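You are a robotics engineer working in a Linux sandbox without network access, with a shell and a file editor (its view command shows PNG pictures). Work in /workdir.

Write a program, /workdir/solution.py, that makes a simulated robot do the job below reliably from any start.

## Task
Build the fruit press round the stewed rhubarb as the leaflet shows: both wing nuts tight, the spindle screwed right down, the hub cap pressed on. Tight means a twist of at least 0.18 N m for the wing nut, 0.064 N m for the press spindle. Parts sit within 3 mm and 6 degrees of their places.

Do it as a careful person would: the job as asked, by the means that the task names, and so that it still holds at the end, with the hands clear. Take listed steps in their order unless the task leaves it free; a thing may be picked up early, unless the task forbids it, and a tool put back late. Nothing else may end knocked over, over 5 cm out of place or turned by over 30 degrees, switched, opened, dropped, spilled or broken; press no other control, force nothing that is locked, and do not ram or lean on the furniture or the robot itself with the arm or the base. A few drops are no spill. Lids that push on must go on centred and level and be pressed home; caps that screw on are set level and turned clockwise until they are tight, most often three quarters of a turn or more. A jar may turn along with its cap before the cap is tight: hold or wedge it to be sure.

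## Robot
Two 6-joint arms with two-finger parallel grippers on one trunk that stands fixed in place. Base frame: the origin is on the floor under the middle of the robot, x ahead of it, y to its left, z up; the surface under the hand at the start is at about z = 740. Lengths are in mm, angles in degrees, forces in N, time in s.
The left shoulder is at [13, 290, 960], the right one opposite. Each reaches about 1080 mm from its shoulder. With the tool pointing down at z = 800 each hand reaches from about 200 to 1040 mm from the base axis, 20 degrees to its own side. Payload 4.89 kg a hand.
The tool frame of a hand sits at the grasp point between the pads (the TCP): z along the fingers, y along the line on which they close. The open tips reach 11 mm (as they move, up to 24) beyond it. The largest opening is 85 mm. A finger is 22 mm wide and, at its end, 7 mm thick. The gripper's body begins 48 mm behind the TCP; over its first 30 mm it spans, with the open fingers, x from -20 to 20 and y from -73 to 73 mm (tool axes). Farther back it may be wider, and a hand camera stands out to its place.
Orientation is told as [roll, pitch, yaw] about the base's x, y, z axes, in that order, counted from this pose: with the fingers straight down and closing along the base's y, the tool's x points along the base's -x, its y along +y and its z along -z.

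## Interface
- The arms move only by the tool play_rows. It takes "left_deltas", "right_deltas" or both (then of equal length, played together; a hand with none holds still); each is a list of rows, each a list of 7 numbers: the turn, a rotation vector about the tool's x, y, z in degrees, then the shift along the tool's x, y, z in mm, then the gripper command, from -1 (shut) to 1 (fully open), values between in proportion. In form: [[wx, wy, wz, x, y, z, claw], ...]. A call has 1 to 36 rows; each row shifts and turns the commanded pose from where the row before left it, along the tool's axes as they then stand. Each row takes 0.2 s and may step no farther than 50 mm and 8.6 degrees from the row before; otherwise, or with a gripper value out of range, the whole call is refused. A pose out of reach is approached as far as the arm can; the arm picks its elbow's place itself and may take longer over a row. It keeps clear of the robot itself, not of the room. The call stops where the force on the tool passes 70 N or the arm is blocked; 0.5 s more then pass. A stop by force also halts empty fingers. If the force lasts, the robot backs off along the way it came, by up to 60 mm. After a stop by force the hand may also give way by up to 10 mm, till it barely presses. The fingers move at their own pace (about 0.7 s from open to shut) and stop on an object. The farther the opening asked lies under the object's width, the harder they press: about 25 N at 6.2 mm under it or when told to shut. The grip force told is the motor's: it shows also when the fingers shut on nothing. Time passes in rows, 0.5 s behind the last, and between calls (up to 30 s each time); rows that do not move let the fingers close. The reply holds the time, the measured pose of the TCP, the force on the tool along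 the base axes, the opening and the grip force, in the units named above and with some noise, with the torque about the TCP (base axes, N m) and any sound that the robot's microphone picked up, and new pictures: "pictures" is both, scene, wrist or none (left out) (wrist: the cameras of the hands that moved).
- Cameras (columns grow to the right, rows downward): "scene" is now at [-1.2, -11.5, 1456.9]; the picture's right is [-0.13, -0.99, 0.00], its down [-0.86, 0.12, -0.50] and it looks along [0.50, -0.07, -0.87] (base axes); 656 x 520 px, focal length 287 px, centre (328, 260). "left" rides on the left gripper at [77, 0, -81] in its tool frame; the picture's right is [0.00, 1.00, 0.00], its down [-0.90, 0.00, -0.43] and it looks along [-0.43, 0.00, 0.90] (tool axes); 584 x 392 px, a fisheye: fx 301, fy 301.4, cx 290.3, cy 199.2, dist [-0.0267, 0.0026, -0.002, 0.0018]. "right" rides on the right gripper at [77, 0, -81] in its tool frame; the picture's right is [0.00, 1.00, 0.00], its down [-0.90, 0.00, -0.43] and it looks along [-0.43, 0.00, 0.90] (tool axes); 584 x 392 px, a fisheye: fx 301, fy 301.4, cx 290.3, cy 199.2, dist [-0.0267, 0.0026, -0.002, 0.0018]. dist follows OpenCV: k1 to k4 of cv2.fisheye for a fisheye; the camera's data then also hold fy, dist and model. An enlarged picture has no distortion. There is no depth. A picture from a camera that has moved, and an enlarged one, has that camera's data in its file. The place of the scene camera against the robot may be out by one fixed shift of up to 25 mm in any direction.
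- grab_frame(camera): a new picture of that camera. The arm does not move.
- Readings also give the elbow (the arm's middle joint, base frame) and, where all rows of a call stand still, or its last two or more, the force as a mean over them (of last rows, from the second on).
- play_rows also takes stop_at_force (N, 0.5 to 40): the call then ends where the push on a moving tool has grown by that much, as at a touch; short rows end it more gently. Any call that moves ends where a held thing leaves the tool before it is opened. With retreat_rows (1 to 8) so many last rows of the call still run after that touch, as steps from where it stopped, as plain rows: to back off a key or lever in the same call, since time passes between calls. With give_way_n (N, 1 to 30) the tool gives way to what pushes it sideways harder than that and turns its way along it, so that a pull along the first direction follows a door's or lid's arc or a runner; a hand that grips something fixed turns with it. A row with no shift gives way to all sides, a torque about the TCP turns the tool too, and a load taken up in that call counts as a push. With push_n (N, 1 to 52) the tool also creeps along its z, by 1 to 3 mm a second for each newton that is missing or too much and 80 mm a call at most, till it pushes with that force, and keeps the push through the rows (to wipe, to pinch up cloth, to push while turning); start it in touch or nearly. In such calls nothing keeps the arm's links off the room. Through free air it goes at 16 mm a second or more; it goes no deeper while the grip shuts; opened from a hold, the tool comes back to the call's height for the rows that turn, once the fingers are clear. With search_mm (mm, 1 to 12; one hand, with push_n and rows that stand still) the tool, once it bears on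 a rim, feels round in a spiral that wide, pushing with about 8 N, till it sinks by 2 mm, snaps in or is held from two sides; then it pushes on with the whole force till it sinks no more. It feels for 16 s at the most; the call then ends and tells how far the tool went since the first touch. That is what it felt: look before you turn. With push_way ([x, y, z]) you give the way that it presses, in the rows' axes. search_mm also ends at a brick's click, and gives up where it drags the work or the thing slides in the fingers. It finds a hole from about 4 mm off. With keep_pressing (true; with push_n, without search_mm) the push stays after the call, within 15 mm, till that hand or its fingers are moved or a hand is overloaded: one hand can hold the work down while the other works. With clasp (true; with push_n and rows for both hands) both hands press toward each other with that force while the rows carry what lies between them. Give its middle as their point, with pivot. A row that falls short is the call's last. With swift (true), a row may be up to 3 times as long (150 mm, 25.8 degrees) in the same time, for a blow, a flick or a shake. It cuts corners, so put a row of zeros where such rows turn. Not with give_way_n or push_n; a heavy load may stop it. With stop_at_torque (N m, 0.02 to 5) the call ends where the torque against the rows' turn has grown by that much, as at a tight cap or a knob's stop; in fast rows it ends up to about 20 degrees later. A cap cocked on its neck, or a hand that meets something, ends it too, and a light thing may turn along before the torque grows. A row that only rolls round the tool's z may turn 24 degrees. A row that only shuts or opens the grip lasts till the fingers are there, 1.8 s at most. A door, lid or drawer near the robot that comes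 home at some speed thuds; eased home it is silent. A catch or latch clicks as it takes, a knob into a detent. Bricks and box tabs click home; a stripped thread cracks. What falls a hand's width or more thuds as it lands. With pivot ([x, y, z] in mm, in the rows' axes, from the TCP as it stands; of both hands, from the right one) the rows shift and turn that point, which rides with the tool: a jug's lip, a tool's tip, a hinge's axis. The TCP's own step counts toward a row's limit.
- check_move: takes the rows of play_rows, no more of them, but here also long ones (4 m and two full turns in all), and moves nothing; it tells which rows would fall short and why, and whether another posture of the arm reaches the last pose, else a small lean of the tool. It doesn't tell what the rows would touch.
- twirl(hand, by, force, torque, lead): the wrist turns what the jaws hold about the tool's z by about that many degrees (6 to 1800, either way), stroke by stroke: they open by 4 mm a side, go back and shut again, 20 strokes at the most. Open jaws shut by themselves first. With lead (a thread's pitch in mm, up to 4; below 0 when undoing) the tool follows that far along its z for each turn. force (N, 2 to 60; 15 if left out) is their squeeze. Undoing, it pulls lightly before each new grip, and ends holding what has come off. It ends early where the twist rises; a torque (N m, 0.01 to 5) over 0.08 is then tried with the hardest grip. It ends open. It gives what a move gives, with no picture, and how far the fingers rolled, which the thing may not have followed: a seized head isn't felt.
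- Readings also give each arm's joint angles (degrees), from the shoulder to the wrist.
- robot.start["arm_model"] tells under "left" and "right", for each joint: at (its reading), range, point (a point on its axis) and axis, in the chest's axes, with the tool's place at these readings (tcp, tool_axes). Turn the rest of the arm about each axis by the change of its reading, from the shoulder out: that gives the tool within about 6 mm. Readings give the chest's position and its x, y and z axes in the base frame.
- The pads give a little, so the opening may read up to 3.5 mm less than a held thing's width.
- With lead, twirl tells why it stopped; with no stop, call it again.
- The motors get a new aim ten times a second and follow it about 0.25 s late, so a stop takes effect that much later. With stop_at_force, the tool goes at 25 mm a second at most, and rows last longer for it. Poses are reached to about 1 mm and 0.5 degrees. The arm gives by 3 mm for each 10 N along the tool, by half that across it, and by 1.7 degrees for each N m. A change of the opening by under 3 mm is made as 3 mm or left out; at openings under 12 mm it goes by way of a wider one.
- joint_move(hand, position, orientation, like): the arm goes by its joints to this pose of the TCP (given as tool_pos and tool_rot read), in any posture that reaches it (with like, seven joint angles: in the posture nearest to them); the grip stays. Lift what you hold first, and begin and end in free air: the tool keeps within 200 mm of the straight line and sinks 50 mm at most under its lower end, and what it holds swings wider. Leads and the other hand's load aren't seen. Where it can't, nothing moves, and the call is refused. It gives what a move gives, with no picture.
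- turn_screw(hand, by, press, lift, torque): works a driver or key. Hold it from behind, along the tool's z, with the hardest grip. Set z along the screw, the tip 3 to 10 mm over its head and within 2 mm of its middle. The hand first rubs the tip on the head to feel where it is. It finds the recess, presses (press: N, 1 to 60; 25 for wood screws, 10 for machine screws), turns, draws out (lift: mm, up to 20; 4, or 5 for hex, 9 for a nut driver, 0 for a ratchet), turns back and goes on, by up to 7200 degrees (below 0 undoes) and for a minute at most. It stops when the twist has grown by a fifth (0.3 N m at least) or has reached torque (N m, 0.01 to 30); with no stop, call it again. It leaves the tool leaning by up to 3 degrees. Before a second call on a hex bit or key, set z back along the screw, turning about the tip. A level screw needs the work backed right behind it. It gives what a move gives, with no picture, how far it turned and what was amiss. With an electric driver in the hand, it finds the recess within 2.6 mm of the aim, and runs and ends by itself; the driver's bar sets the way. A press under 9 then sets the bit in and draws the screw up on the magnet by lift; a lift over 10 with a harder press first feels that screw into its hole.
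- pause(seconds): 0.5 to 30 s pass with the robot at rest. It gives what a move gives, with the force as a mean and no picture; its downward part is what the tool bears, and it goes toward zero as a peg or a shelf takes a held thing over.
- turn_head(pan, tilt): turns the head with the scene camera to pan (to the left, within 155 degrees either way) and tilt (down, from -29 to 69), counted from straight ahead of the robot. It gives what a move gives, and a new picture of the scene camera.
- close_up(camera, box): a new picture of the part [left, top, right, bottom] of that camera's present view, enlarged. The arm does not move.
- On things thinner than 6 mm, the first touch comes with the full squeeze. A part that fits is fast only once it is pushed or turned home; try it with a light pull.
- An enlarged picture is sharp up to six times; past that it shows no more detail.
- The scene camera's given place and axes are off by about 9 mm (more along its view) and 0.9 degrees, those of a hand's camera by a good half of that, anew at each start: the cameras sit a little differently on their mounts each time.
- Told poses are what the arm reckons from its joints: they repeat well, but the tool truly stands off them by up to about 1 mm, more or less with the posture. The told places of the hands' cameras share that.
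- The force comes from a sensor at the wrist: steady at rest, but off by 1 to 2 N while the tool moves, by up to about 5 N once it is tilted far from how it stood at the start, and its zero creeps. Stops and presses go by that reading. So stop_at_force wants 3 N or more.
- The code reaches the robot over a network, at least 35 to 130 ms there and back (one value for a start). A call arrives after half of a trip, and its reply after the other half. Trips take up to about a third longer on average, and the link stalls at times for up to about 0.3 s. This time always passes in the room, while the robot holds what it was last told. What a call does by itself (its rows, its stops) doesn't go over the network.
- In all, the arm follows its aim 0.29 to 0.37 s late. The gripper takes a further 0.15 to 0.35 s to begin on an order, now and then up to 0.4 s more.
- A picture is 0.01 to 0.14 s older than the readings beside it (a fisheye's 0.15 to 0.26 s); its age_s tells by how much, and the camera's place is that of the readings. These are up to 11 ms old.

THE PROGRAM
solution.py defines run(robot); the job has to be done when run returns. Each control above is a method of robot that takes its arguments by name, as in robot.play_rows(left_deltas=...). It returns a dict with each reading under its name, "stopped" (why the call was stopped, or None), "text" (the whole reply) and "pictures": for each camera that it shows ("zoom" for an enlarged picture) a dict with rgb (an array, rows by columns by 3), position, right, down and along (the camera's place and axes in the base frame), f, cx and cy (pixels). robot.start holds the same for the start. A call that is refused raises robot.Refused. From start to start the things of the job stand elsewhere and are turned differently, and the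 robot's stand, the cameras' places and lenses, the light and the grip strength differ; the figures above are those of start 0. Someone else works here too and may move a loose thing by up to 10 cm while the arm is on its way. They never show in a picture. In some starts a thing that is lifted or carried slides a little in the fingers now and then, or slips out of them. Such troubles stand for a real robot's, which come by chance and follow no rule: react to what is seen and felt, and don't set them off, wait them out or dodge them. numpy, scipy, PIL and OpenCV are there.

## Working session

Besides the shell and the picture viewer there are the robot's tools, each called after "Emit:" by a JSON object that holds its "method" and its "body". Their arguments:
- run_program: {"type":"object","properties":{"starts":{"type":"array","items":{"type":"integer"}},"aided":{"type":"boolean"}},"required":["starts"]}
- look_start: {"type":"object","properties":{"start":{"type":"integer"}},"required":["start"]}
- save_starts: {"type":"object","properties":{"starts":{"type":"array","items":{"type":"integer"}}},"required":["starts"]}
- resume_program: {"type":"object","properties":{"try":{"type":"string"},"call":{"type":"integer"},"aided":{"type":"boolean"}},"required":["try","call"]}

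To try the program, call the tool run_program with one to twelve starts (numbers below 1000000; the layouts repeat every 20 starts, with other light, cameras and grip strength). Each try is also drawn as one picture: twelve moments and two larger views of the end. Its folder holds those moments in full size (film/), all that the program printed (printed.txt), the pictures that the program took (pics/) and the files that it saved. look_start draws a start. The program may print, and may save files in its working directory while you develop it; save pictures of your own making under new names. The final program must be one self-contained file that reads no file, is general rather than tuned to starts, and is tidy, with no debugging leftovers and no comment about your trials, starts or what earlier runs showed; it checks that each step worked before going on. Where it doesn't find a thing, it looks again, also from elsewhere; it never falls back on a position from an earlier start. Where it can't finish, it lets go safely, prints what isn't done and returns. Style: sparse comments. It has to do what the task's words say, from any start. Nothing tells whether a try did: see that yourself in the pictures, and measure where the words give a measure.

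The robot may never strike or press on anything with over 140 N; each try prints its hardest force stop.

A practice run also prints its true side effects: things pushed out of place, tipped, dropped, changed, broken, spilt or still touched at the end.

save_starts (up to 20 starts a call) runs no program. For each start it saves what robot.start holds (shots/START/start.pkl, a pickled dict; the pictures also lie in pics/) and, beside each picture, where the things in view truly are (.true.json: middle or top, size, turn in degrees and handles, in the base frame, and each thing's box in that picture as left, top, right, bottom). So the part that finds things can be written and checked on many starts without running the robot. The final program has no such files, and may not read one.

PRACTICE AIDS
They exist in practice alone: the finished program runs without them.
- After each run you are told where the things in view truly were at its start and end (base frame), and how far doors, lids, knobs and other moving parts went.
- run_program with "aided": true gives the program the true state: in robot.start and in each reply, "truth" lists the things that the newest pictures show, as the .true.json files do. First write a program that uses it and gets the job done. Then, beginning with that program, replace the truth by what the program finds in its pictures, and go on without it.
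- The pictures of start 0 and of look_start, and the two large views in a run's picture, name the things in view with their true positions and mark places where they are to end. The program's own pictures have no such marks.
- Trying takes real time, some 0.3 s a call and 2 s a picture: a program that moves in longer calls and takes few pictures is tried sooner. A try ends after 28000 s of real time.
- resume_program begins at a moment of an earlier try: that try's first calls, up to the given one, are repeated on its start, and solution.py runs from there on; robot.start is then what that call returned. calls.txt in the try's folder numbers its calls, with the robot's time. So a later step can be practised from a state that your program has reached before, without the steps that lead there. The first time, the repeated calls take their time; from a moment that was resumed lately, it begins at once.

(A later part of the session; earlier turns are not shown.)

```bash
cd /workdir && wc -l src/* && cat src/10_geometry.py src/15_arm.py src/20_parts.py
```

```text
   259 src/10_geometry.py
    90 src/15_arm.py
   179 src/20_parts.py
   210 src/30_vision.py
    89 src/35_detect.py
    28 src/36_scene.py
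   153 src/40_bench.py
   224 src/50_arm.py
   179 src/55_plan.py
   481 src/60_job.py
   118 src/90_debug.py
    55 src/explib.py
    57 src/xarm.py
  2122 total
"""Builds the fruit press of the leaflet with two arms and their hand cameras."""
import functools
import itertools

import cv2
import numpy as np
from scipy.spatial.transform import Rotation

X, Y, UP = np.eye(3)
DOWN = np.diag([-1.0, 1.0, -1.0])


# ---------------------------------------------------------------- geometry

def rot(axis, degrees):
    axis = np.eye(3)['xyz'.index(axis)] if isinstance(axis, str) else unit(axis)
    x, y, z = axis
    k = np.array([[0, -z, y], [z, 0, -x], [-y, x, 0]])
    a = np.radians(degrees)
    return np.eye(3) + np.sin(a) * k + (1 - np.cos(a)) * k @ k


def unit(v):
    v = np.asarray(v, float)
    return v / np.maximum(np.linalg.norm(v, axis=-1, keepdims=True), 1e-12)


def pose(p=(0, 0, 0), R=None):
    T = np.eye(4)
    T[:3, 3] = p
    if R is not None:
        T[:3, :3] = R
    return T


def flat(x, y, z, yaw=0.0):
    return pose((x, y, z), rot('z', yaw))


def inv(T):
    return pose(-T[:3, :3].T @ T[:3, 3], T[:3, :3].T)


def apply(T, P):
    return np.asarray(P, float) @ T[:3, :3].T + T[:3, 3]


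def spread(T, P):
    """The points as each of the poses (n, 4, 4) carries them."""
    return P @ T[:, :3, :3].transpose(0, 2, 1) + T[:, None, :3, 3]


def shifted(T, d):
    T = np.array(T, float)
    T[..., :3, 3] += d
    return T


def backed(T, distance):
    return T @ pose((0, 0, -distance))


def apart(A, B):
    """The distance and the angle between two poses."""
    cosine = (np.trace(A[:3, :3].T @ B[:3, :3]) - 1) / 2
    return np.linalg.norm(A[:3, 3] - B[:3, 3]), np.degrees(np.arccos(np.clip(cosine, -1, 1)))


def turned(T, degrees, centre, axis='z'):
    R = rot(axis, degrees)
    return pose(centre + R @ (T[:3, 3] - centre), R @ T[:3, :3])


def rotvec(R):
    return Rotation.from_matrix(R).as_rotvec(degrees=True)


def from_rotvec(v):
    return rot(v, np.linalg.norm(v)) if np.any(v) else np.eye(3)


def angle_between(a, b):
    return np.degrees(np.arccos(np.clip(unit(a) @ unit(b), -1, 1)))


def wrap(a, period=360.0):
    return (a + period / 2) % period - period / 2


def heading(v):
    return np.degrees(np.arctan2(v[1], v[0]))


def yaw_of(T):
    return heading(T[:3, 0])


def tilt_of(T):
    return angle_between(T[:3, 2], UP)


def lies(T):
    return T[2, 2] < 0.9


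def line_samples(a, b, spacing):
    length = np.linalg.norm(b - a)
    n = max(1, int(round(length / spacing)))
    inset = min(0.3, 1.0 / length)
    s = inset + (1 - 2 * inset) * (np.arange(n) + 0.5) / n
    return a + s[:, None] * (b - a), np.tile((b - a) / length, (n, 1))


class Prism:
    """A convex polygon (anticlockwise, in x and y) drawn out from z0 to z1."""

    def __init__(self, polygon, z0, z1, at=None, drawn=True):
        at = np.eye(4) if at is None else at
        polygon = np.asarray(polygon, float)
        n = len(polygon)
        self.corners = apply(at, np.vstack([np.c_[polygon, np.full(n, z)] for z in (z0, z1)]))
        side = np.roll(polygon, -1, 0) - polygon
        normals = np.vstack([unit(np.c_[side[:, 1], -side[:, 0], np.zeros(n)]), -UP, UP])
        self.normals = normals @ at[:3, :3].T
        self.offsets = np.sum(self.normals * self.corners[list(range(n)) + [0, n]], 1)
        self.lines = [line for i in range(n) for line in (
            (i, (i + 1) % n, i, n), (n + i, n + (i + 1) % n, i, n + 1), (i, n + i, i, (i - 1) % n))]
        self.drawn = drawn

    def distance(self, P):
        return (P @ self.normals.T - self.offsets).max(-1)

    def crossed(self, P, eye):
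        height = P @ self.normals.T - self.offsets + 0.2
        rate = (eye - P) @ self.normals.T
        t = -height / np.where(np.abs(rate) < 1e-9, 1e-9, rate)
        return np.where(rate < 0, t, 0).max(1).clip(0) < np.where(rate >= 0, t, 1).min(1).clip(None, 1)

    def edges(self, eye, spacing):
        facing = self.normals @ eye > self.offsets
        for a, b, f, g in self.lines:
            sharp = self.normals[f] @ self.normals[g] < 0.5
            if facing[f] != facing[g] or (facing[f] and sharp):
                yield line_samples(self.corners[a], self.corners[b], spacing)


def box(x, y, z0, z1, at=None, drawn=True):
    return Prism([(x[0], y[0]), (x[1], y[0]), (x[1], y[1]), (x[0], y[1])], z0, z1, at, drawn)


class Tube:
    """A cylinder along z, with or without a bore; marks are further (radius, z) circles on it."""

    def __init__(self, radius, z0, z1, bore=0.0, xy=(0, 0), marks=(), drawn=True):
        self.radius, self.bore, self.z0, self.z1 = radius, bore, z0, z1
        self.origin = np.array([*xy, 0.0])
        self.circles = [(r, z) for r in (radius, bore) if r for z in (z0, z1)] + list(marks)
        a = np.arange(16) * np.pi / 8
        ring = radius * np.c_[np.cos(a), np.sin(a)]
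        self.corners = np.vstack([np.c_[ring, np.full(16, z)] for z in (z0, z1)]) + self.origin
        self.drawn = drawn

    def distance(self, P):
        r = np.linalg.norm((P - self.origin)[..., :2], axis=-1)
        across = np.maximum(r - self.radius, self.bore - r if self.bore else -np.inf)
        along = np.maximum(self.z0 - P[..., 2], P[..., 2] - self.z1)
        return np.hypot(across.clip(0), along.clip(0)) + np.maximum(across, along).clip(None, 0)

    def crossed(self, P, eye):
        ray, P = eye - P, P - self.origin
        a = np.sum(ray[:, :2] ** 2, 1) + 1e-9
        b = np.sum(ray[:, :2] * P[:, :2], 1) / a

        def within(radius):
            half = np.sqrt((b * b - (np.sum(P[:, :2] ** 2, 1) - radius ** 2) / a).clip(0))
            return -b - half, -b + half

        rise = np.where(np.abs(ray[:, 2]) < 1e-9, 1e-9, ray[:, 2])
        ends = np.sort([(self.z0 + 0.2 - P[:, 2]) / rise, (self.z1 - 0.2 - P[:, 2]) / rise], 0)
        enter, leave = within(self.radius - 0.2)
        enter, leave = np.maximum(enter, ends[0]).clip(0), np.minimum(leave, ends[1]).clip(None, 1)
        if not self.bore:
            return enter < leave
        hollow = within(self.bore + 0.2)
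        return (enter < leave) & ((enter < hollow[0]) | (leave > hollow[1]))

    def edges(self, eye, spacing):
        for radius, z in self.circles:
            yield circle_samples(self.origin + z * UP, radius, spacing)
        eye = eye - self.origin
        reach = np.hypot(eye[0], eye[1])
        if reach > self.radius + 1 and self.z1 - self.z0 > 3:
            for sign in (-1, 1):
                a = np.arctan2(eye[1], eye[0]) + sign * np.arccos(self.radius / reach)
                foot = self.origin + self.radius * np.array([np.cos(a), np.sin(a), 0])
                yield line_samples(foot + self.z0 * UP, foot + self.z1 * UP, spacing)


class Ring(Tube):
    """A torus round z."""

    def __init__(self, radius, z, girth):
        super().__init__(radius + 0.7 * girth, z - 0.7 * girth, z + 0.7 * girth, radius - 0.7 * girth)
        self.core, self.girth = (z * UP, radius), girth
        self.corners = Tube(radius + girth, max(0, z - girth), z + girth).corners

    def edges(self, eye, spacing):
        P, tangent = circle_samples(*self.core, spacing)
        aside = self.girth * unit(np.cross(tangent, eye - P))
        return [(P + aside, tangent), (P - aside, tangent)]


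def circle_samples(centre, radius, spacing):
    n = max(16, int(2 * np.pi * radius / spacing))
    a = 2 * np.pi * np.arange(n) / n
    c, s, o = np.cos(a), np.sin(a), np.zeros(n)
    return centre + radius * np.c_[c, s, o], np.c_[-s, c, o]


class Shape:
    """Solids, and circles (x, y, z, radius) that show on them."""

    def __init__(self, solids, circles=(), spacing=1.5):
        self.solids, self.circles, self.spacing = solids, circles, spacing
        self.corners = np.vstack([s.corners for s in solids])
        self.middle = (self.corners.min(0) + self.corners.max(0)) / 2
        self.reach = np.linalg.norm(self.corners - self.middle, axis=1).max()

    def filling(self, step):
        spans = [np.arange(a + step / 2, b, step) for a, b in zip(self.corners.min(0), self.corners.max(0))]
        P = np.stack(np.meshgrid(*spans), -1).reshape(-1, 3)
        return P[self.distance(P) < 0] if len(P) else P

    def cloud(self):
        return np.vstack([self.corners, self.filling(max(4.0, self.reach / 10))])

    def inside(self):
        return self.filling(max(1.5, self.reach / 25))

    def distance(self, P):
        return np.min([s.distance(P) for s in self.solids], 0)

    def hides(self, P, eye):
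        ray = unit(eye - P)
        near = np.linalg.norm(np.cross(self.middle - P, ray), axis=1) < self.reach
        hidden = np.zeros(len(P), bool)
        if near.any():
            hidden[near] = np.any([s.crossed(P[near], eye) for s in self.solids], 0)
        return hidden

    def edges(self, eye):
        """Points and tangents of the edges that an eye sees."""
        found = [e for s in self.solids if s.drawn for e in s.edges(eye, self.spacing)]
        found += [circle_samples(np.array(c[:3], float), c[3], self.spacing) for c in self.circles]
        P, tangent = np.vstack([e[0] for e in found]), np.vstack([e[1] for e in found])
        seen = ~self.hides(P, eye)
        return P[seen], tangent[seen]


# ---------------------------------------------------------------- the arms' build

SIDE = {'left': 1, 'right': -1}
LENS = np.array([77.0, 0.0, -81.0])
GAZE = np.array([-0.4307, 0.0, 0.9024])
UPPER_ARM, FOREARM, WRIST_OFFSET, WRIST_LINK, TOOL_LENGTH = 425.0, 392.0, 134.0, 100.0, 242.0
JOINT_RANGE = np.array([[-170, 170], [-95, 112], [15, 156], [-66, 273], [30, 150], [-170, 170]])


def arm_base(hand):
    return np.array([60.0, 420.0 * SIDE[hand], 960.0])


def solve_arm(hand, T):
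    """Joint angles and link points for tool poses (n, 4, 4); nan where they are out of reach."""
    s, base = SIDE[hand], arm_base(hand)
    x, z = T[:, :3, 0], T[:, :3, 2]
    wrist = T[:, :3, 3] - TOOL_LENGTH * z
    d = wrist - base
    with np.errstate(invalid='ignore'):
        pan = np.arctan2(d[:, 1], d[:, 0]) + s * np.arcsin(WRIST_OFFSET / np.hypot(d[:, 0], d[:, 1]))
        ahead = np.c_[np.cos(pan), np.sin(pan), 0 * pan]
        across = np.c_[-np.sin(pan), np.cos(pan), 0 * pan]
        link = unit(np.cross(z, across))
        knuckle = wrist - WRIST_LINK * link
        out, up = np.sum((knuckle - base) * ahead, 1), knuckle[:, 2] - base[2]
        bend = np.arccos((out ** 2 + up ** 2 - UPPER_ARM ** 2 - FOREARM ** 2) / (2 * UPPER_ARM * FOREARM))
    lift = np.arctan2(out, up) - np.arctan2(FOREARM * np.sin(bend), UPPER_ARM + FOREARM * np.cos(bend))
    droop = np.arctan2(-link[:, 2], np.sum(link * ahead, 1))
    sway = np.pi / 2 + s * np.arcsin(np.sum(z * across, 1).clip(-1, 1))
    roll = -s * np.arctan2(np.sum(np.cross(-link, x) * z, 1), -np.sum(link * x, 1))
    q = np.degrees(np.c_[-s * pan, lift, bend, lift + bend - droop, sway, roll])
    elbow = base + UPPER_ARM * (np.sin(lift)[:, None] * ahead + np.cos(lift)[:, None] * UP)
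    inward = -s * WRIST_OFFSET * across
    points = dict(shoulder=base + inward, upper_elbow=elbow + inward, elbow=elbow,
                  forearm_end=knuckle - inward, knuckle=knuckle, wrist=wrist)
    return q, points


def tool_pose(hand, q):
    """The tool's pose at these joint angles."""
    s = SIDE[hand]
    droop, pan = q[1] + q[2] - q[3], rot('z', -s * q[0])
    wrist = (UPPER_ARM * rot('y', q[1])[:, 2] + FOREARM * rot('y', q[1] + q[2])[:, 2]
             + WRIST_LINK * rot('y', droop)[:, 0] - (0, s * WRIST_OFFSET, 0))
    R = pan @ rot('y', droop) @ rot('x', s * (q[4] - 90)) @ rot('z', s * q[5]) @ DOWN
    return pose(arm_base(hand) + pan @ wrist + TOOL_LENGTH * R[:, 2], R)


def segment_distance(P, a, b):
    ab = b - a
    t = (np.sum((P - a) * ab, -1) / np.sum(ab * ab, -1)).clip(0, 1)
    return np.linalg.norm(P - a - t[..., None] * ab, axis=-1)


def within_reach(hand, T, slack=0.0):
    """Which of the tool poses the arm takes without meeting a joint's end or its own upper arm."""
    q, points = solve_arm(hand, T)
    fine = np.all((q >= JOINT_RANGE[:, 0] - slack) & (q <= JOINT_RANGE[:, 1] + slack), 1)
    for P, room in ((points['wrist'], 235), (T[:, :3, 3], 170), (T[:, :3, 3] + T[:, :3, :3] @ LENS, 125)):
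        fine &= segment_distance(P, points['shoulder'], points['upper_elbow']) > room - 3 * slack
    return fine


@functools.lru_cache(None)
def hand_spheres(opening):
    """The gripper and its camera as spheres (x, y, z, radius) in the tool's frame."""
    y, z = opening / 2, reach_of_tips(opening)
    knuckle = np.array([52 + opening / 12, -65 - opening / 3.5])
    finger = [(x, y + 3.5, z - back, 3.5) for x in (-7.5, 0, 7.5) for back in (3.5, 9, 15, 22, 30)]
    finger += [(x, y + out, z - 0.5, 0.5) for x in (-10.5, 10.5) for out in (0.5, 6.5)]
    finger += [(x, y + out, z - back, 4.5) for x in (-3, 3) for out, back in ((8, 17), (10.5, 22), (11.5, 28))]
    finger += [(x, y + out, z - back, 8) for x in (-6, 6) for out, back in ((7, 33), (15, 43), (24, 52))]
    finger += [(x, *point, 14) for x in (-8, 8) for point in (knuckle, (knuckle + (y + 20, z - 56)) / 2)]
    body = [(0, side, -67, 21) for side in (-20, 0, 20)] + [(0, 0, -back, 43) for back in (100, 130, 160)]
    body += [(-45, side, -back, 24) for side in (-15, 15) for back in (95, 120)]
    body += [(55, 0, -100, 22), (84, -10, -88, 22), (84, 10, -88, 22)]
    return np.array(finger + [(x, -y, z, r) for x, y, z, r in finger] + body)


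def arm_spheres(hand, T, opening):
    """Middles (n, m, 3) and radii of spheres that cover the hand, the wrist and the forearm."""
    local, p = hand_spheres(round(opening)), solve_arm(hand, T)[1]
    links = [(p['wrist'] + 45 * T[:, :3, 2], 48), (p['wrist'], 62), ((p['wrist'] + p['knuckle']) / 2, 50),
             (p['knuckle'], 62), ((p['knuckle'] + p['forearm_end']) / 2, 50), (p['forearm_end'], 62)]
    links += [(p['forearm_end'] + share * (p['elbow'] - p['forearm_end']), 55) for share in (0.2, 0.4, 0.6)]
    middles = np.concatenate([spread(T, local[:, :3]), np.stack([P for P, _ in links], 1)], 1)
    return middles, np.r_[local[:, 3], [radius for _, radius in links]]


# ---------------------------------------------------------------- the parts, as measured on the kit

TABLE_HEIGHT, MAT_THICKNESS = 740.0, 9.0
PLATE_TOP, PAN_FLOOR, RHUBARB, SHOULDER, STUD_TOP = 24.0, 28.0, 73.0, 126.0, 181.5
POST, BLOCK_OFFSET = 100.0, 20.0
UPRIGHT, LYING, FLIPPED = np.eye(3), rot('x', 90), rot('x', 180)
ROUND = 0


def arc(radius, angles):
    return radius * np.c_[np.cos(np.radians(angles)), np.sin(np.radians(angles))]


def spun(degrees):
    return pose(R=rot('z', degrees))


def level_ways(headings):
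    return np.c_[arc(1, headings), np.zeros(len(headings))]


ANY = level_ways(range(0, 180, 15))
LEANS = (0, 12, 24, 36, 48, 60)


class Pinch:
    """A place for the pads: its middle, the lines on which they may close, and how deep the tips go.

    The pads may lean and stand aside by the amounts given. On a part that lies askew they reach
    deeper, to both ends of the span. A rough pinch serves only to move the part to a better place.
    """

    def __init__(self, middle, ways, width, depths, cost=0, leans=LEANS, asides=(0, 4, 7), span=0, rough=False):
        self.middle, self.ways = np.array(middle, float), np.vstack([ways, np.negative(ways)])
        self.width, self.depths, self.cost, self.span, self.rough = width, depths, cost, span, rough
        self.leans, self.asides = ({*values, *np.negative(values)} for values in (leans, asides))


class Kind:
    """A sort of part. period: its symmetry about z; rests: how it may be found lying; drop: how far it may fall."""

    def __init__(self, name, colour, shape, period=ROUND, pinches=(), rests=(UPRIGHT,), reversible=False, drop=2.5):
        self.name, self.colour, self.shape, self.period = name, colour, shape, period
        self.pinches, self.rests, self.reversible, self.drop = pinches, rests, reversible, drop

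    def resting(self, R, xy, ground):
        """The pose with this orientation, its middle over xy and its lowest point on the ground."""
        middle = R @ self.shape.middle
        return pose((*(xy - middle[:2]), ground - (self.shape.corners @ R[2]).min()), R)

    def turns(self, rest, step):
        """The orientations that look different while it lies that way."""
        span = self.period if abs(rest[2, 2]) > 0.9 else 180 if self.reversible else 360
        n = max(1, int(np.ceil(span / step)))
        return [rot('z', span * i / n) @ rest for i in range(n)]

    def flipped(self, T):
        return T @ turned(np.eye(4), 180, self.shape.middle, 'x')

    def likenesses(self, T, step=15):
        """The poses in which the part looks as it does at T."""
        ways = [T, self.flipped(T)] if self.reversible else [T]
        return np.array([way @ spun(a) for way in ways for a in range(0, 360, self.period or step)])


def wall_pinches(radius, z, width, depth, step):
    return [Pinch(radius * way + z * UP, way, width, [depth], 0, (0, 12), [0]) for way in level_ways(range(0, 360, step))]


def bar_pinches(y, z, width, offset):
    plain = [Pinch((x, y, z), Y, width, (7, 5, 3, 1), abs(x), asides=[0]) for x in (0, -offset, offset)]
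    return plain + [Pinch((0, y, z + 3), Y, width, [3], 30, LEANS[2:], [7])]


WING = [(7.5, 1.3), (15.4, 4.1), (20.8, 13.1), (20, 21.6), (14.6, 21.7), (7.5, 11.4)]

MAT = Kind('mat', 'blue', Shape([box((-410.4, 410.4), (-163.8, 163.8), -MAT_THICKNESS, 0)], spacing=6), 180)
LEAFLET = Kind('leaflet', 'grey', Shape([box((-219, 219), (0, 310), -2, 0, pose(R=rot('x', 53)))], spacing=6), 360)
EASEL = Kind('room round the leaflet', None, Shape(
    [Prism([(-16, 0), (260, 0), (200, 260), (178, 260)], -234, 234, pose(R=rot('z', 90) @ LYING))]))
BASE = Kind('base', 'red', Shape(
    [box((-120, 120), (-85, 85), 3, 19.5), box((-115, 115), (-80, 80), 0, PLATE_TOP, drawn=False)]
    + [box((75, 88), (-3, 3), PLATE_TOP, 32, spun(a), drawn=False) for a in range(45, 360, 90)]
    + [tube for x in (-POST, POST) for tube in (
        Tube(12, PLATE_TOP, 28.7, xy=(x, 0), drawn=False), Tube(7.5, 19, 122, xy=(x, 0)),
        Tube(8, 120, 125.6, xy=(x, 0), drawn=False), Tube(3.8, 125, 179.3, xy=(x, 0)))],
    [(x, 0, z, r) for x in (-POST, POST) for z, r in ((28.7, 12), (125.6, 8))], 2.5), 180)
STAND = Kind('spindle stand', 'wood', Shape([box((-20, 20), (-20, 20), 0, 32)], [(0, 0, 32, 7.7)]), 90)
REST = Kind('washer rest', 'wood', Shape([box((-22, 22), (-5, 5), 0, 8)], spacing=1), 180)
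PAN = Kind('juice pan', 'grey', Shape(
    [Tube(74.3, 0, 24, 71), Tube(71, 0, 4, drawn=False)]
    + [box((56.5, 60), (-3.5, 3.5), 4, 10, spun(a)) for a in range(0, 360, 60)], spacing=2),
    60, wall_pinches(72.6, 16, 4, 8, 30))
BASKET = Kind('basket', 'warm', Shape(
    [box((48.5, 55.2), (-6.7, 6.7), 0, 75, spun(a)) for a in range(0, 360, 20)]
    + [Tube(48.5, 0, 45, drawn=False)], spacing=4), 20, wall_pinches(51.8, 62, 6.5, 11, 20))
BOARD = Kind('half-round board', 'wood', Shape(
    [Prism(arc(46, np.linspace(1.3, 178.7, 13)), 0, 12), box((-32.7, 32.7), (13, 27), 12, 31)], spacing=2),
    360, bar_pinches(20, 23, 14, 12))
BLOCK = Kind('pressing block', 'brown', Shape([box((-40, 40), (-10, 10), 0, 20)]),
             180, bar_pinches(0, 11, 20, 15))
PAD = Kind('pressure pad', 'black', Shape([Tube(29, 0, 14, marks=[(8, 14)])]),
           ROUND, [Pinch((0, 0, 7), ANY, 58, (4.5, 3, 1.5))])
COLLAR = Kind('spacer collar', 'black', Shape([Tube(11, 0, 24, 5)], spacing=1),
              ROUND, [Pinch((0, 0, 12), ANY, 22, (7, 5, 3, 1.5)), Pinch((0, 0, 12), UP, 24, (7, 4, 1), rough=True)],
              (UPRIGHT, LYING), True)
BEAM = Kind('cross beam', 'red', Shape(
    [box((-118, 118), (-17, 17), 0, 20)],
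    [(0, 0, 20, 13), (0, 0, 20, 7), (POST, 0, 20, 4.7), (-POST, 0, 20, 4.7)], 2),
    180, bar_pinches(0, 11, 34, 15))
WASHER = Kind('washer', 'mirror', Shape([Tube(12, 0, 3, 4.7)], spacing=1),
              ROUND, [Pinch((0, 0, 1.5), ANY, 24, (3, 1.3), leans=[0])], reversible=True, drop=4.5)
NUT = Kind('wing nut', 'gold', Shape(
    [Tube(8.25, 0, 12.2, 5)] + [Prism(WING, -1.6, 1.6, pose(R=rot('z', a) @ LYING)) for a in (0, 180)], spacing=1),
    180, [Pinch((0, 0, 17), X, 41.5, (8, 7, 6, 5, 4, 3, 2, 1.3), 0, [0], (0, 2, 4), 41.5),
          Pinch((0, 0, 9), UP, 19, (6, 5), 0, LEANS[:2], (0, 2), rough=True)], (UPRIGHT, LYING, rot('x', 123)))
WING_FACES = Pinch((0, 0, 12), X, 24, [-1.6])
SPINDLE = Kind('spindle', 'mirror', Shape(
    [Tube(3.9, 0, 14.5), Tube(5.3, 14.5, 49.6), Tube(15.1, 49.6, 65.8), Tube(4.9, 65.8, 94.8)], spacing=1),
    ROUND, [Pinch((0, 0, 58), ANY, 30, (7, 5, 3), asides=(0, 4)),
            Pinch((0, 0, 35), ANY, 13, (6, 4), 20, (0, 24), (0, 4), rough=True),
            Pinch((0, 0, 80), ANY, 10, (6, 4), 40, (0, 24), (0, 4), rough=True)], (UPRIGHT, LYING))
WHEEL = Kind('hand wheel', 'black', Shape(
    [Tube(13, 0, 21.7, 5.3), Ring(37.8, 4.9, 4.7)]
    + [box((13, 33.2), (-2.75, 2.75), 2.3, 7.6, spun(a)) for a in range(0, 360, 60)]),
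    60, [Pinch((0, 0, 16), ANY, 26, (5, 3.5), leans=LEANS[:3])])
CAP = Kind('hub cap', 'gold', Shape([Tube(11, 0, 13.4)], spacing=1),
           ROUND, [Pinch((0, 0, 7), ANY, 22, (4.5, 3, 1.5)), Pinch((0, 0, 6.7), UP, 13.4, (7, 4, 1), rough=True)],
           (UPRIGHT, LYING))
CAP_MOUTH = Shape([Tube(11, 0, 13.4, drawn=False)], [(0, 0, 0, 5.1)], 1)
KIT = {PAN: 1, BASKET: 1, BEAM: 1, WHEEL: 1, PAD: 1, BOARD: 2, BLOCK: 2, STAND: 1, SPINDLE: 1,
       WASHER: 2, CAP: 1, NUT: 2, COLLAR: 2, REST: 2}


class Thing:
    def __init__(self, kind, T):
        self.kind, self.shape, self.T = kind, kind.shape, T
        self.fitted = False

    @property
    def middle(self):
        return apply(self.T, self.shape.middle)

    @property
    def top(self):
        return apply(self.T, self.shape.corners)[:, 2].max()

    @property
    def bottom(self):
        return apply(self.T, self.shape.corners)[:, 2].min()

    def distance(self, P):
        return self.shape.distance(apply(inv(self.T), P))


def reach_of_tips(opening):
    """How far the finger tips stand beyond the TCP: they swing forward as they shut."""
    return np.sqrt(57.5 ** 2 - (opening / 2 - 5.5) ** 2) - 33


def finger_outline(opening):
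    """One finger as convex polygons in the tool's y and z, each with its half width."""
    y, z = opening / 2, reach_of_tips(opening)
    knuckle = (55 + opening / 12, -63 - opening / 3.5)
    return [([(y, z), (y, z - 38), (y + 7, z - 38), (y + 7, z)], 11),
            ([(y + 7, z - 12.5), (y + 7, z - 40), (y + 19, z - 40), (y + 15.5, z - 20), (y + 12.5, z - 12.5)], 8),
            ([(y + 7, z - 18), (y + 7, z - 50), (y + 32, z - 52), (y + 14, z - 34)], 13.5),
            ([(y + 2, z - 40), (6, -80), (knuckle[0] + 7, knuckle[1] - 8), (knuckle[0] + 7, knuckle[1] + 4),
              (y + 32, z - 48)], 19.5)]


@functools.lru_cache(None)
def fingers(opening):
    side_view = np.array([[0.0, 0, 1], [1, 0, 0], [0, 1, 0]])
    solids = [Prism(polygon, -half, half, pose(R=rot('z', a) @ side_view))
              for a in (0, 180) for polygon, half in finger_outline(opening)]
    return Shape(solids + [box((-20, 20), (-30, 30), -80, -48), Tube(38, -150, -70)])
```

```bash
cd /workdir && cat src/50_arm.py src/55_plan.py
```

```text
# ---------------------------------------------------------------- moving

OPEN_WIDE, SHUT = 85, 0
TRANSIT_GAP = 22


def rows_along(path, opening, step=48.0, turn=8.3):
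    """Rows that lead from the first of the poses through the others."""
    rows = []
    for A, B in zip(path, path[1:]):
        D = inv(A) @ B
        spin, shift = rotvec(D[:3, :3]), D[:3, 3]
        n = int(np.ceil(max(1, np.linalg.norm(shift) / step, np.linalg.norm(spin) / turn)))
        rows += [[*spin / n, *shift @ from_rotvec(spin * i / n) / n, claw(opening)] for i in range(n)]
    return rows


def claw(opening):
    return np.clip(opening / 42.5 - 1, -1, 1)


def by_joints(hand, A, B, step, turn):
    """Poses from A to B on the way that turns all joints evenly."""
    a, b = solve_arm(hand, np.array([A, B]))[0]
    n = 4
    for _ in range(2):
        path = [tool_pose(hand, a + (b - a) * i / n) for i in range(n + 1)]
        longest = np.max([apart(*leg) for leg in zip(path, path[1:])], 0)
        n = int(np.ceil(n * max(longest[0] / step, longest[1] / turn, 1e-3)))
    return [tool_pose(hand, a + (b - a) * i / n) for i in range(1, n + 1)]


def viewpoint(p, distance, yaw, tilt):
    """The tool's pose from which its camera looks at p, that many degrees from straight down."""
    R = rot('z', yaw) @ rot('y', angle_between(GAZE, UP) - tilt) @ DOWN
    return pose(p - R @ (distance * GAZE + LENS), R)


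class Arm:
    def __init__(self, robot, hand, bench):
        self.robot, self.hand, self.bench = robot, hand, bench
        self.snapped = False
        self.read(robot.start)
        self.aim, self.opening = self.tool, OPEN_WIDE
        self.mount = np.eye(4)
        self.camera = View(robot.start['pictures'][hand], self.tool, self.mount)
        self.base = None
        self.held = self.hold = self.width = None

    def read(self, reply):
        turn = Rotation.from_euler('xyz', reply[f'{self.hand}_tool_rot'], degrees=True)
        self.tool = pose(reply[f'{self.hand}_tool_pos'], turn.as_matrix() @ DOWN)
        self.gap = reply[f'{self.hand}_finger_gap']
        self.force = np.array(reply[f'{self.hand}_ft_force'])
        self.twist = -np.array(reply[f'{self.hand}_torque']) @ self.tool[:3, 2]
        self.snapped |= 'snap' in reply.get('text', '')

    def send(self, rows, **options):
        reply = self.robot.play_rows(**{f'{self.hand}_deltas': np.array(rows, float).tolist()}, **options)
        self.read(reply)
        return reply['stopped']

    def play(self, rows, **options):
        """Plays the rows and tells whether a stop that was asked for ended them."""
        for i in range(0, len(rows), 36):
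            stop = self.send(rows[i:i + 36], **options)
            if stop:
                if 'left the tool' in stop:
                    self.grip(self.opening)
                if options and 'limit' not in stop:
                    return True
                self.aim = self.tool
                raise Trouble(stop)
        return False

    def still(self, count):
        return [[0] * 6 + [claw(self.opening)]] * count

    def drive(self, rows, goal):
        """Plays rows that should end at the goal, and makes up for what they miss."""
        for _ in range(3):
            self.play(rows + self.still(2))
            distance, angle = apart(self.tool, goal)
            if distance < 2.5 and angle < 1.3:
                self.aim = goal
                return
            self.aim = self.tool
            if distance > 35 or angle > 10 or np.linalg.norm(self.force) > 15:
                break
            rows = rows_along([self.aim, goal], self.opening, 10)
        raise Trouble('the arm fell short')

    def glide(self, goal, step=14.0):
        self.drive(rows_along([self.aim, goal], self.opening, step), goal)

    def trim(self, goal):
        """A short move in free air that also takes out what the last one missed."""
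        self.aim = self.tool
        self.glide(goal)

    def touch(self, T, force, step=4.0):
        """Goes straight toward T until it bears on something; tells how far short it ended."""
        way = unit(T[:3, 3] - self.aim[:3, 3])
        stopped = self.play(rows_along([self.aim, T], self.opening, step), stop_at_force=force)
        short = (T[:3, 3] - self.tool[:3, 3]) @ way
        self.aim = shifted(T, -short * way) if stopped else T
        return short

    def grip(self, opening):
        """A light part that rattles between the pads halts the fingers, so they are told again."""
        self.opening = opening
        for _ in range(3):
            if not self.send(self.still(1)):
                break
            self.aim = self.tool

    def steady_twist(self, count):
        """The mean of that many readings of the clockwise torque that the tool exerts at rest."""
        total = 0
        for _ in range(count):
            self.read(self.robot.pause(seconds=0.5))
            total += self.twist
        return total / count

    def look(self, p, size):
        """An enlarged picture of a field that wide round the point p."""
        camera = self.camera
        camera.tool = self.tool
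        middle, half = camera.project(p), size * camera.scale(p) / 2
        frame = np.r_[np.maximum(middle - half, 0), np.minimum(middle + half, camera.size)]
        if np.any(frame[2:] - frame[:2] < 20):
            raise Trouble('the camera is turned away')
        picture = self.robot.close_up(camera=self.hand, box=frame.tolist())['pictures']['zoom']
        return View(picture, self.tool, self.mount, [(fingers(round(self.gap)), self.tool)])

    def gaps(self, T, opening, things):
        """The gap between the arm and the things at each of the tool's poses."""
        return clearance(*arm_spheres(self.hand, T, opening), things)

    def travel(self, T):
        """How far the joints are from each of the tool's poses."""
        q = solve_arm(self.hand, np.concatenate([self.aim[None], T]))[0]
        return np.abs(q[1:] - q[0]) @ (1, 1, 1, 0.7, 0.7, 0.4)

    def least_gap(self, path, opening):
        T = np.array(path)
        if not within_reach(self.hand, T, 3).all():
            return -np.inf
        things = self.bench.obstacles(self.held) + self.bench.floor
        gap = self.gaps(T, opening, things).min()
        return min(gap, clearance(spread(T @ self.hold, self.held.shape.cloud), 0, things).min()) if self.held else gap

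    def exits(self, T, opening):
        """Poses above or behind T that a straight move reaches without coming nearer to anything."""
        start = self.least_gap([T], opening)
        found = [(T, 0.0, start)]
        for way in [UP] if T[2, 2] < -0.98 else [UP, -T[:3, 2]]:
            for length in range(20, 341, 20):
                far = shifted(T, length * way)
                gap = self.least_gap([shifted(far, -10 * way), far], opening)
                if gap <= min(start - 1.5, 8):
                    break
                if gap > TRANSIT_GAP:
                    found.append((far, length, gap))
        return found

    def routes(self, goal, opening):
        """Clear ways to the goal, the shortest first, as the poses where the sweep begins and ends."""
        pairs = itertools.product(self.exits(self.aim, self.gap), self.exits(goal, opening))
        pairs = sorted(pairs, key=lambda p: p[0][1] + p[1][1] + 1.5 * apart(p[0][0], p[1][0])[0])
        for (A, _, first), (B, _, last) in pairs:
            distance, angle = apart(A, B)
            needed = min(first - 1.5, last - 1.5, TRANSIT_GAP) if distance + 3 * angle < 90 else TRANSIT_GAP
            if min(first, last) > needed > 0 and all(
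                    self.least_gap(by_joints(self.hand, A, B, *steps), width) > needed
                    for steps in ((70, 25), (14, 6)) for width in {self.gap, opening}):
                yield A, B

    def allows(self, path):
        rows = rows_along([self.aim, *path], self.opening, 1e4, 1e4)
        reply = self.robot.check_move(**{f'{self.hand}_deltas': np.array(rows, float).tolist()})
        return 'short' not in reply['text']

    def move(self, goal, opening=None, onward=(), pace=1.0):
        """Goes to the goal round what is known, provided that the onward poses can be reached from there."""
        for A, B in itertools.islice(self.routes(goal, opening or self.gap), 3):
            if self.allows([A, *by_joints(self.hand, A, B, 120, 30), goal, *onward]):
                rows = rows_along([self.aim, A, A], self.opening, 48 * pace)
                sweep = by_joints(self.hand, A, B, 44 * pace, 7.5 * pace)
                waits = max(0, 3 - len(sweep)) if opening not in (None, self.opening) else 0
                self.opening = opening or self.opening
                self.drive(rows + rows_along([A, *sweep], self.opening, 48 * pace) + self.still(waits), B)
                if B is not goal:
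                    near = goal + (B - goal) * min(1, 45 / apart(B, goal)[0])
                    rows = rows_along([B, near], self.opening, 48 * pace)
                    self.drive(rows + rows_along([near, goal], self.opening, 15), goal)
                return True
        return False

    def visit(self, p, distance, tilts, yaw=None, seen=None):
        """Brings the camera to look at p at one of the tilts, from a side where the thing seen is not hidden."""
        choices = list(itertools.product((0, 40, 90), range(-180, 180, 15), range(len(tilts))))
        T = np.array([viewpoint(p, distance + more, side, tilts[k]) for more, side, k in choices])
        cost = self.travel(T) + [2.5 * more + 80 * k + 3 * abs(0 if yaw is None else wrap(side - yaw))
                                 for more, side, k in choices]
        usable = np.flatnonzero(within_reach(self.hand, T))
        usable = usable[self.gaps(T[usable], OPEN_WIDE, self.bench.obstacles() + self.bench.floor) > TRANSIT_GAP + 2]
        usable = usable[np.argsort(cost[usable])][:40]
        if seen:
            points = apply(seen.T, seen.shape.corners[::3] + 0.5 * UP)
            for i in usable:
                hidden = [other.shape.hides(apply(inv(other.T), points), apply(inv(other.T) @ T[i], LENS))
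                          for other in self.bench.others(seen)]
                cost[i] += 500 * np.any(hidden, 0).mean()
        if not any(self.move(T[i], OPEN_WIDE) for i in usable[np.argsort(cost[usable])][:8]):
            raise Trouble('there is no place to look from')

    def park(self):
        s = SIDE[self.hand]
        home = pose((380, 700 * s, 1100), rot('z', 45 * s) @ DOWN)
        if apart(self.aim, home)[0] > 10 and not self.move(home):
            raise Trouble(f'the {self.hand} arm has no way out')


# ---------------------------------------------------------------- the leaflet's steps, and grips for them

SPARE = 7.5
FIRST_TURN = 295


class Thread:
    """seat: the part's height when right down; torque: what it is tightened to."""

    def __init__(self, pitch, seat, torque, pinch, sweep, stroke):
        self.pitch, self.seat, self.torque = pitch, seat, torque
        self.pinch, self.sweep, self.stroke = pinch, sweep, stroke


class Step:
    """Where a part is let go, in the base's frame. entry: the height over that at which it meets its guide."""

    def __init__(self, kind, place, entry, push=12.0, thread=None):
        self.kind, self.place, self.entry, self.push, self.thread = kind, place, entry, push, thread

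    def miss(self, T, base):
        """How far a part at T stands aside from its place, above it, and turned from it."""
        kind, local = self.kind, inv(base @ self.place) @ T
        off = apply(local, kind.shape.middle) - kind.shape.middle
        turn = abs(wrap(yaw_of(local), kind.period)) if kind.period and not self.thread else 0
        return np.hypot(off[0], off[1]), off[2], np.hypot(tilt_of(local), turn)


NUT_THREAD = Thread(1.25, 173, 0.27, Pinch((0, 0, 8), Y, 16.5, [4]), 52, 180)
SPINDLE_THREAD = Thread(3.9, 139, 0.11, SPINDLE.pinches[0], 42, 300)
ENDS = (-1, 1)
STEPS = [
    Step(PAN, flat(0, 0, PLATE_TOP), 10),
    Step(BASKET, flat(0, 0, PAN_FLOOR), 22),
    *[Step(BOARD, flat(0, 0, RHUBARB, yaw), 32) for yaw in (0, 180)],
    *[Step(BLOCK, flat(end * BLOCK_OFFSET, 0, 104, 90), 2, 6) for end in ENDS],
    Step(PAD, flat(0, 0, 124), 2, 6),
    *[Step(COLLAR, flat(end * POST, 0, SHOULDER), STUD_TOP - SHOULDER) for end in ENDS],
    Step(BEAM, flat(0, 0, 150), STUD_TOP - 150, 15),
    *[Step(WASHER, flat(end * POST, 0, 170), STUD_TOP - 170) for end in ENDS],
    *[Step(NUT, flat(end * POST, 0, 180.5), 2, 6, NUT_THREAD) for end in ENDS],
    Step(SPINDLE, flat(0, 0, 155.5), 15, 6, SPINDLE_THREAD),
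    Step(WHEEL, flat(0, 0, 205), 30),
    Step(CAP, flat(0, 0, 227), 8, 15),
]


class Grasp:
    def __init__(self, pinch, facing=0, lean=0, depth=None, aside=0):
        self.pinch, self.facing, self.lean, self.aside = pinch, facing, lean, aside
        self.depth = pinch.depths[0] if depth is None else depth
        self.cost = pinch.cost + lean ** 2 / 12 + 15 * (pinch.depths[0] - self.depth) + aside ** 2

    def at(self, T):
        """The tool's pose on a part at T. On a part that lies, the pads close level."""
        pinch = self.pinch
        across, down, depth = T[:3, :3] @ pinch.ways[self.facing], -T[:3, 2], self.depth
        if lies(T):
            across, down, depth = unit(across * [1, 1, 0]), -UP, depth + abs(across[2]) * pinch.span / 2
        R = np.c_[np.cross(across, down), across, down] @ rot('y', self.lean)
        return pose(apply(T, pinch.middle), R) @ pose((self.aside, 0, depth - reach_of_tips(pinch.width)))


class Place:
    """Poses in which a part may be let go, and what speaks against each."""

    def __init__(self, poses, entry, push, step=None, cost=0):
        self.poses, self.entry, self.push, self.step, self.cost = np.array(poses), entry, push, step, cost


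def working_cost(arm, T, width, rise, things):
    """What speaks against gripping or letting go at each of the tool's poses; inf where it can't be done."""
    stages = [(T, width), (T, width + SPARE), (backed(T, 18), width + SPARE), (backed(T, 40), width + SPARE),
              (shifted(T, rise / 2 * UP), width), (shifted(T, rise * UP), width)]
    fine = np.all([within_reach(arm.hand, stage) for stage, _ in stages[1:]], 0)
    gaps = np.full(len(T), 50.0)
    for stage, opening in stages:
        gaps[fine] = np.minimum(gaps[fine], arm.gaps(stage[fine], opening, things))
        fine[fine] = (gaps[fine] > 1.5) & (arm.gaps(stage[fine], opening, arm.bench.floor) > -0.6)
    tilt = np.degrees(np.arccos(np.clip(-T[:, 2, 2], -1, 1)))
    return np.where(fine, 5 * (10 - gaps).clip(0) + tilt ** 2 / 24 + 0.15 * arm.travel(T), np.inf)


def grasps(arm, thing):
    """The best grasp that the arm has room for at each pinch, facing and lean: (cost, grasp)."""
    bench, found = arm.bench, {}
    things = bench.obstacles(thing) + [bench.mat] * int(thing.bottom < bench.level - 4)
    for pinch in thing.kind.pinches:
        slope = np.abs(pinch.ways @ (thing.T[2, :3] if lies(thing.T) else UP))
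        facings = np.flatnonzero(slope < min(slope.min() + 0.01, 0.8))
        options = [Grasp(pinch, *x) for x in itertools.product(facings, pinch.leans, pinch.depths, pinch.asides)]
        T = np.array([grasp.at(thing.T) for grasp in options]).reshape(-1, 4, 4)
        cost = working_cost(arm, T, pinch.width, 30, things) + [grasp.cost for grasp in options]
        for back in 0, 15:
            fine = np.isfinite(cost)
            cost[fine] += np.where(arm.gaps(backed(T[fine], back), pinch.width + SPARE, [thing]) > 0.5, 0, np.inf)
        for failed in bench.misgrips:
            alike = np.abs(np.sum(T[:, :3, 1:3] * failed[:3, 1:3], 1)).min(1) > 0.985
            cost += 150 * (alike & (np.linalg.norm(T[:, :3, 3] - failed[:3, 3], axis=1) < 3))
        for i in np.argsort(cost)[:np.isfinite(cost).sum()]:
            found.setdefault((pinch, options[i].facing, options[i].lean), (cost[i], options[i]))
    return found.values()


def own_places(arm, thing, step, hold):
    T = arm.base @ step.place
    if not step.thread:
        return [Place(step.kind.likenesses(T), step.entry, step.push, step)]
    if hold[2, 2] > -0.99:
        return []
    poses = np.array([T @ spun(a) for a in range(0, 360, 10)])
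    fine = np.all([within_reach(arm.hand, poses @ spun(-a) @ inv(hold)) for a in np.linspace(0, FIRST_TURN, 21)], 0)
    return [Place(poses[fine], step.entry, step.push, step)] if fine.any() else []


def upright_places(arm, thing, step, hold):
    """Ways to stand a part up. One that rights itself may go down aslant, one on its head goes on its side."""
    if thing.kind is SPINDLE:
        return [Place(SPINDLE.likenesses(flat(*stand.T[:2, 3], stand.bottom)), 34, 5)
                for stand in arm.bench.all_of(STAND)]
    down = inv(hold)[:3, 2]
    slants = (13, 26) if len(thing.kind.rests) > 1 and abs(down[2]) < 0.7 else ()
    slants += (90, 100) if len(thing.kind.rests) > 2 and down[2] > 0.35 else ()
    return (free_place(arm.bench, thing, R) for R in [UPRIGHT] + [rot(np.cross(down, -UP), a) for a in slants])


def plain_places(arm, thing, step, hold):
    return [free_place(arm.bench, thing, thing.T[:3, :3])]


def free_place(bench, thing, R):
    laid = np.array([thing.kind.resting(rot('z', a) @ R, np.zeros(2), 0) for a in range(0, 360, 30)])
    poses = np.reshape([shifted(laid, spot) for spot in bench.free_spots(thing)], (-1, 4, 4))
    return Place(poses, 2, 4, cost=np.arange(len(poses)) // len(laid) * 20)


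RANKS = (own_places, upright_places, plain_places)


def leads_on(arm, thing, step, T):
    """Whether the part, if it lay at T, could be stood up or fitted from there."""
    real, thing.T = thing.T, T
    found = any(plans([arm], thing, step, RANKS[:2]))
    thing.T = real
    return found


def best_place(arm, thing, step, hold, width, ranks):
    """The first place of those ranks that the arm can serve, and the tool's best pose for it."""
    for rank in ranks:
        for place in (place for place in rank(arm, thing, step, hold) if len(place.poses)):
            T, things = place.poses @ inv(hold), arm.bench.obstacles(thing)
            cost = place.cost + working_cost(arm, shifted(T, thing.kind.drop * UP), width, place.entry + 15, things)
            order = np.argsort(cost)[:min(np.isfinite(cost).sum(), 24)]
            if len(order):
                onward = (i for i in order if rank is plain_places and step and leads_on(arm, thing, step, place.poses[i]))
                return place, T[next(onward, order[0])]
    return None, None


def plans(arms, thing, step, ranks):
    """Grasps that lead on, as (arm, grasp): first those that serve a higher rank, and the first arm's."""
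    options = [(cost + 150 * i, arm, grasp, inv(grasp.at(thing.T)) @ thing.T)
               for i, arm in enumerate(arms) for cost, grasp in grasps(arm, thing)]

    def with_slant(option):
        along = option[3][2, 2]
        return option[0] + np.degrees(np.arccos(min(1, abs(along) if thing.kind.reversible else -along))) ** 2 / 24

    for rank in ranks:
        allowance = dict.fromkeys(arms, 60)
        for _, arm, grasp, hold in sorted(options, key=with_slant if rank is own_places else lambda option: option[0]):
            if allowance[arm] > 0 and (rank is plain_places or not grasp.pinch.rough):
                allowance[arm] -= 1
                if best_place(arm, thing, step, hold, grasp.pinch.width, [rank])[0]:
                    allowance[arm] -= 15
                    yield arm, grasp
```

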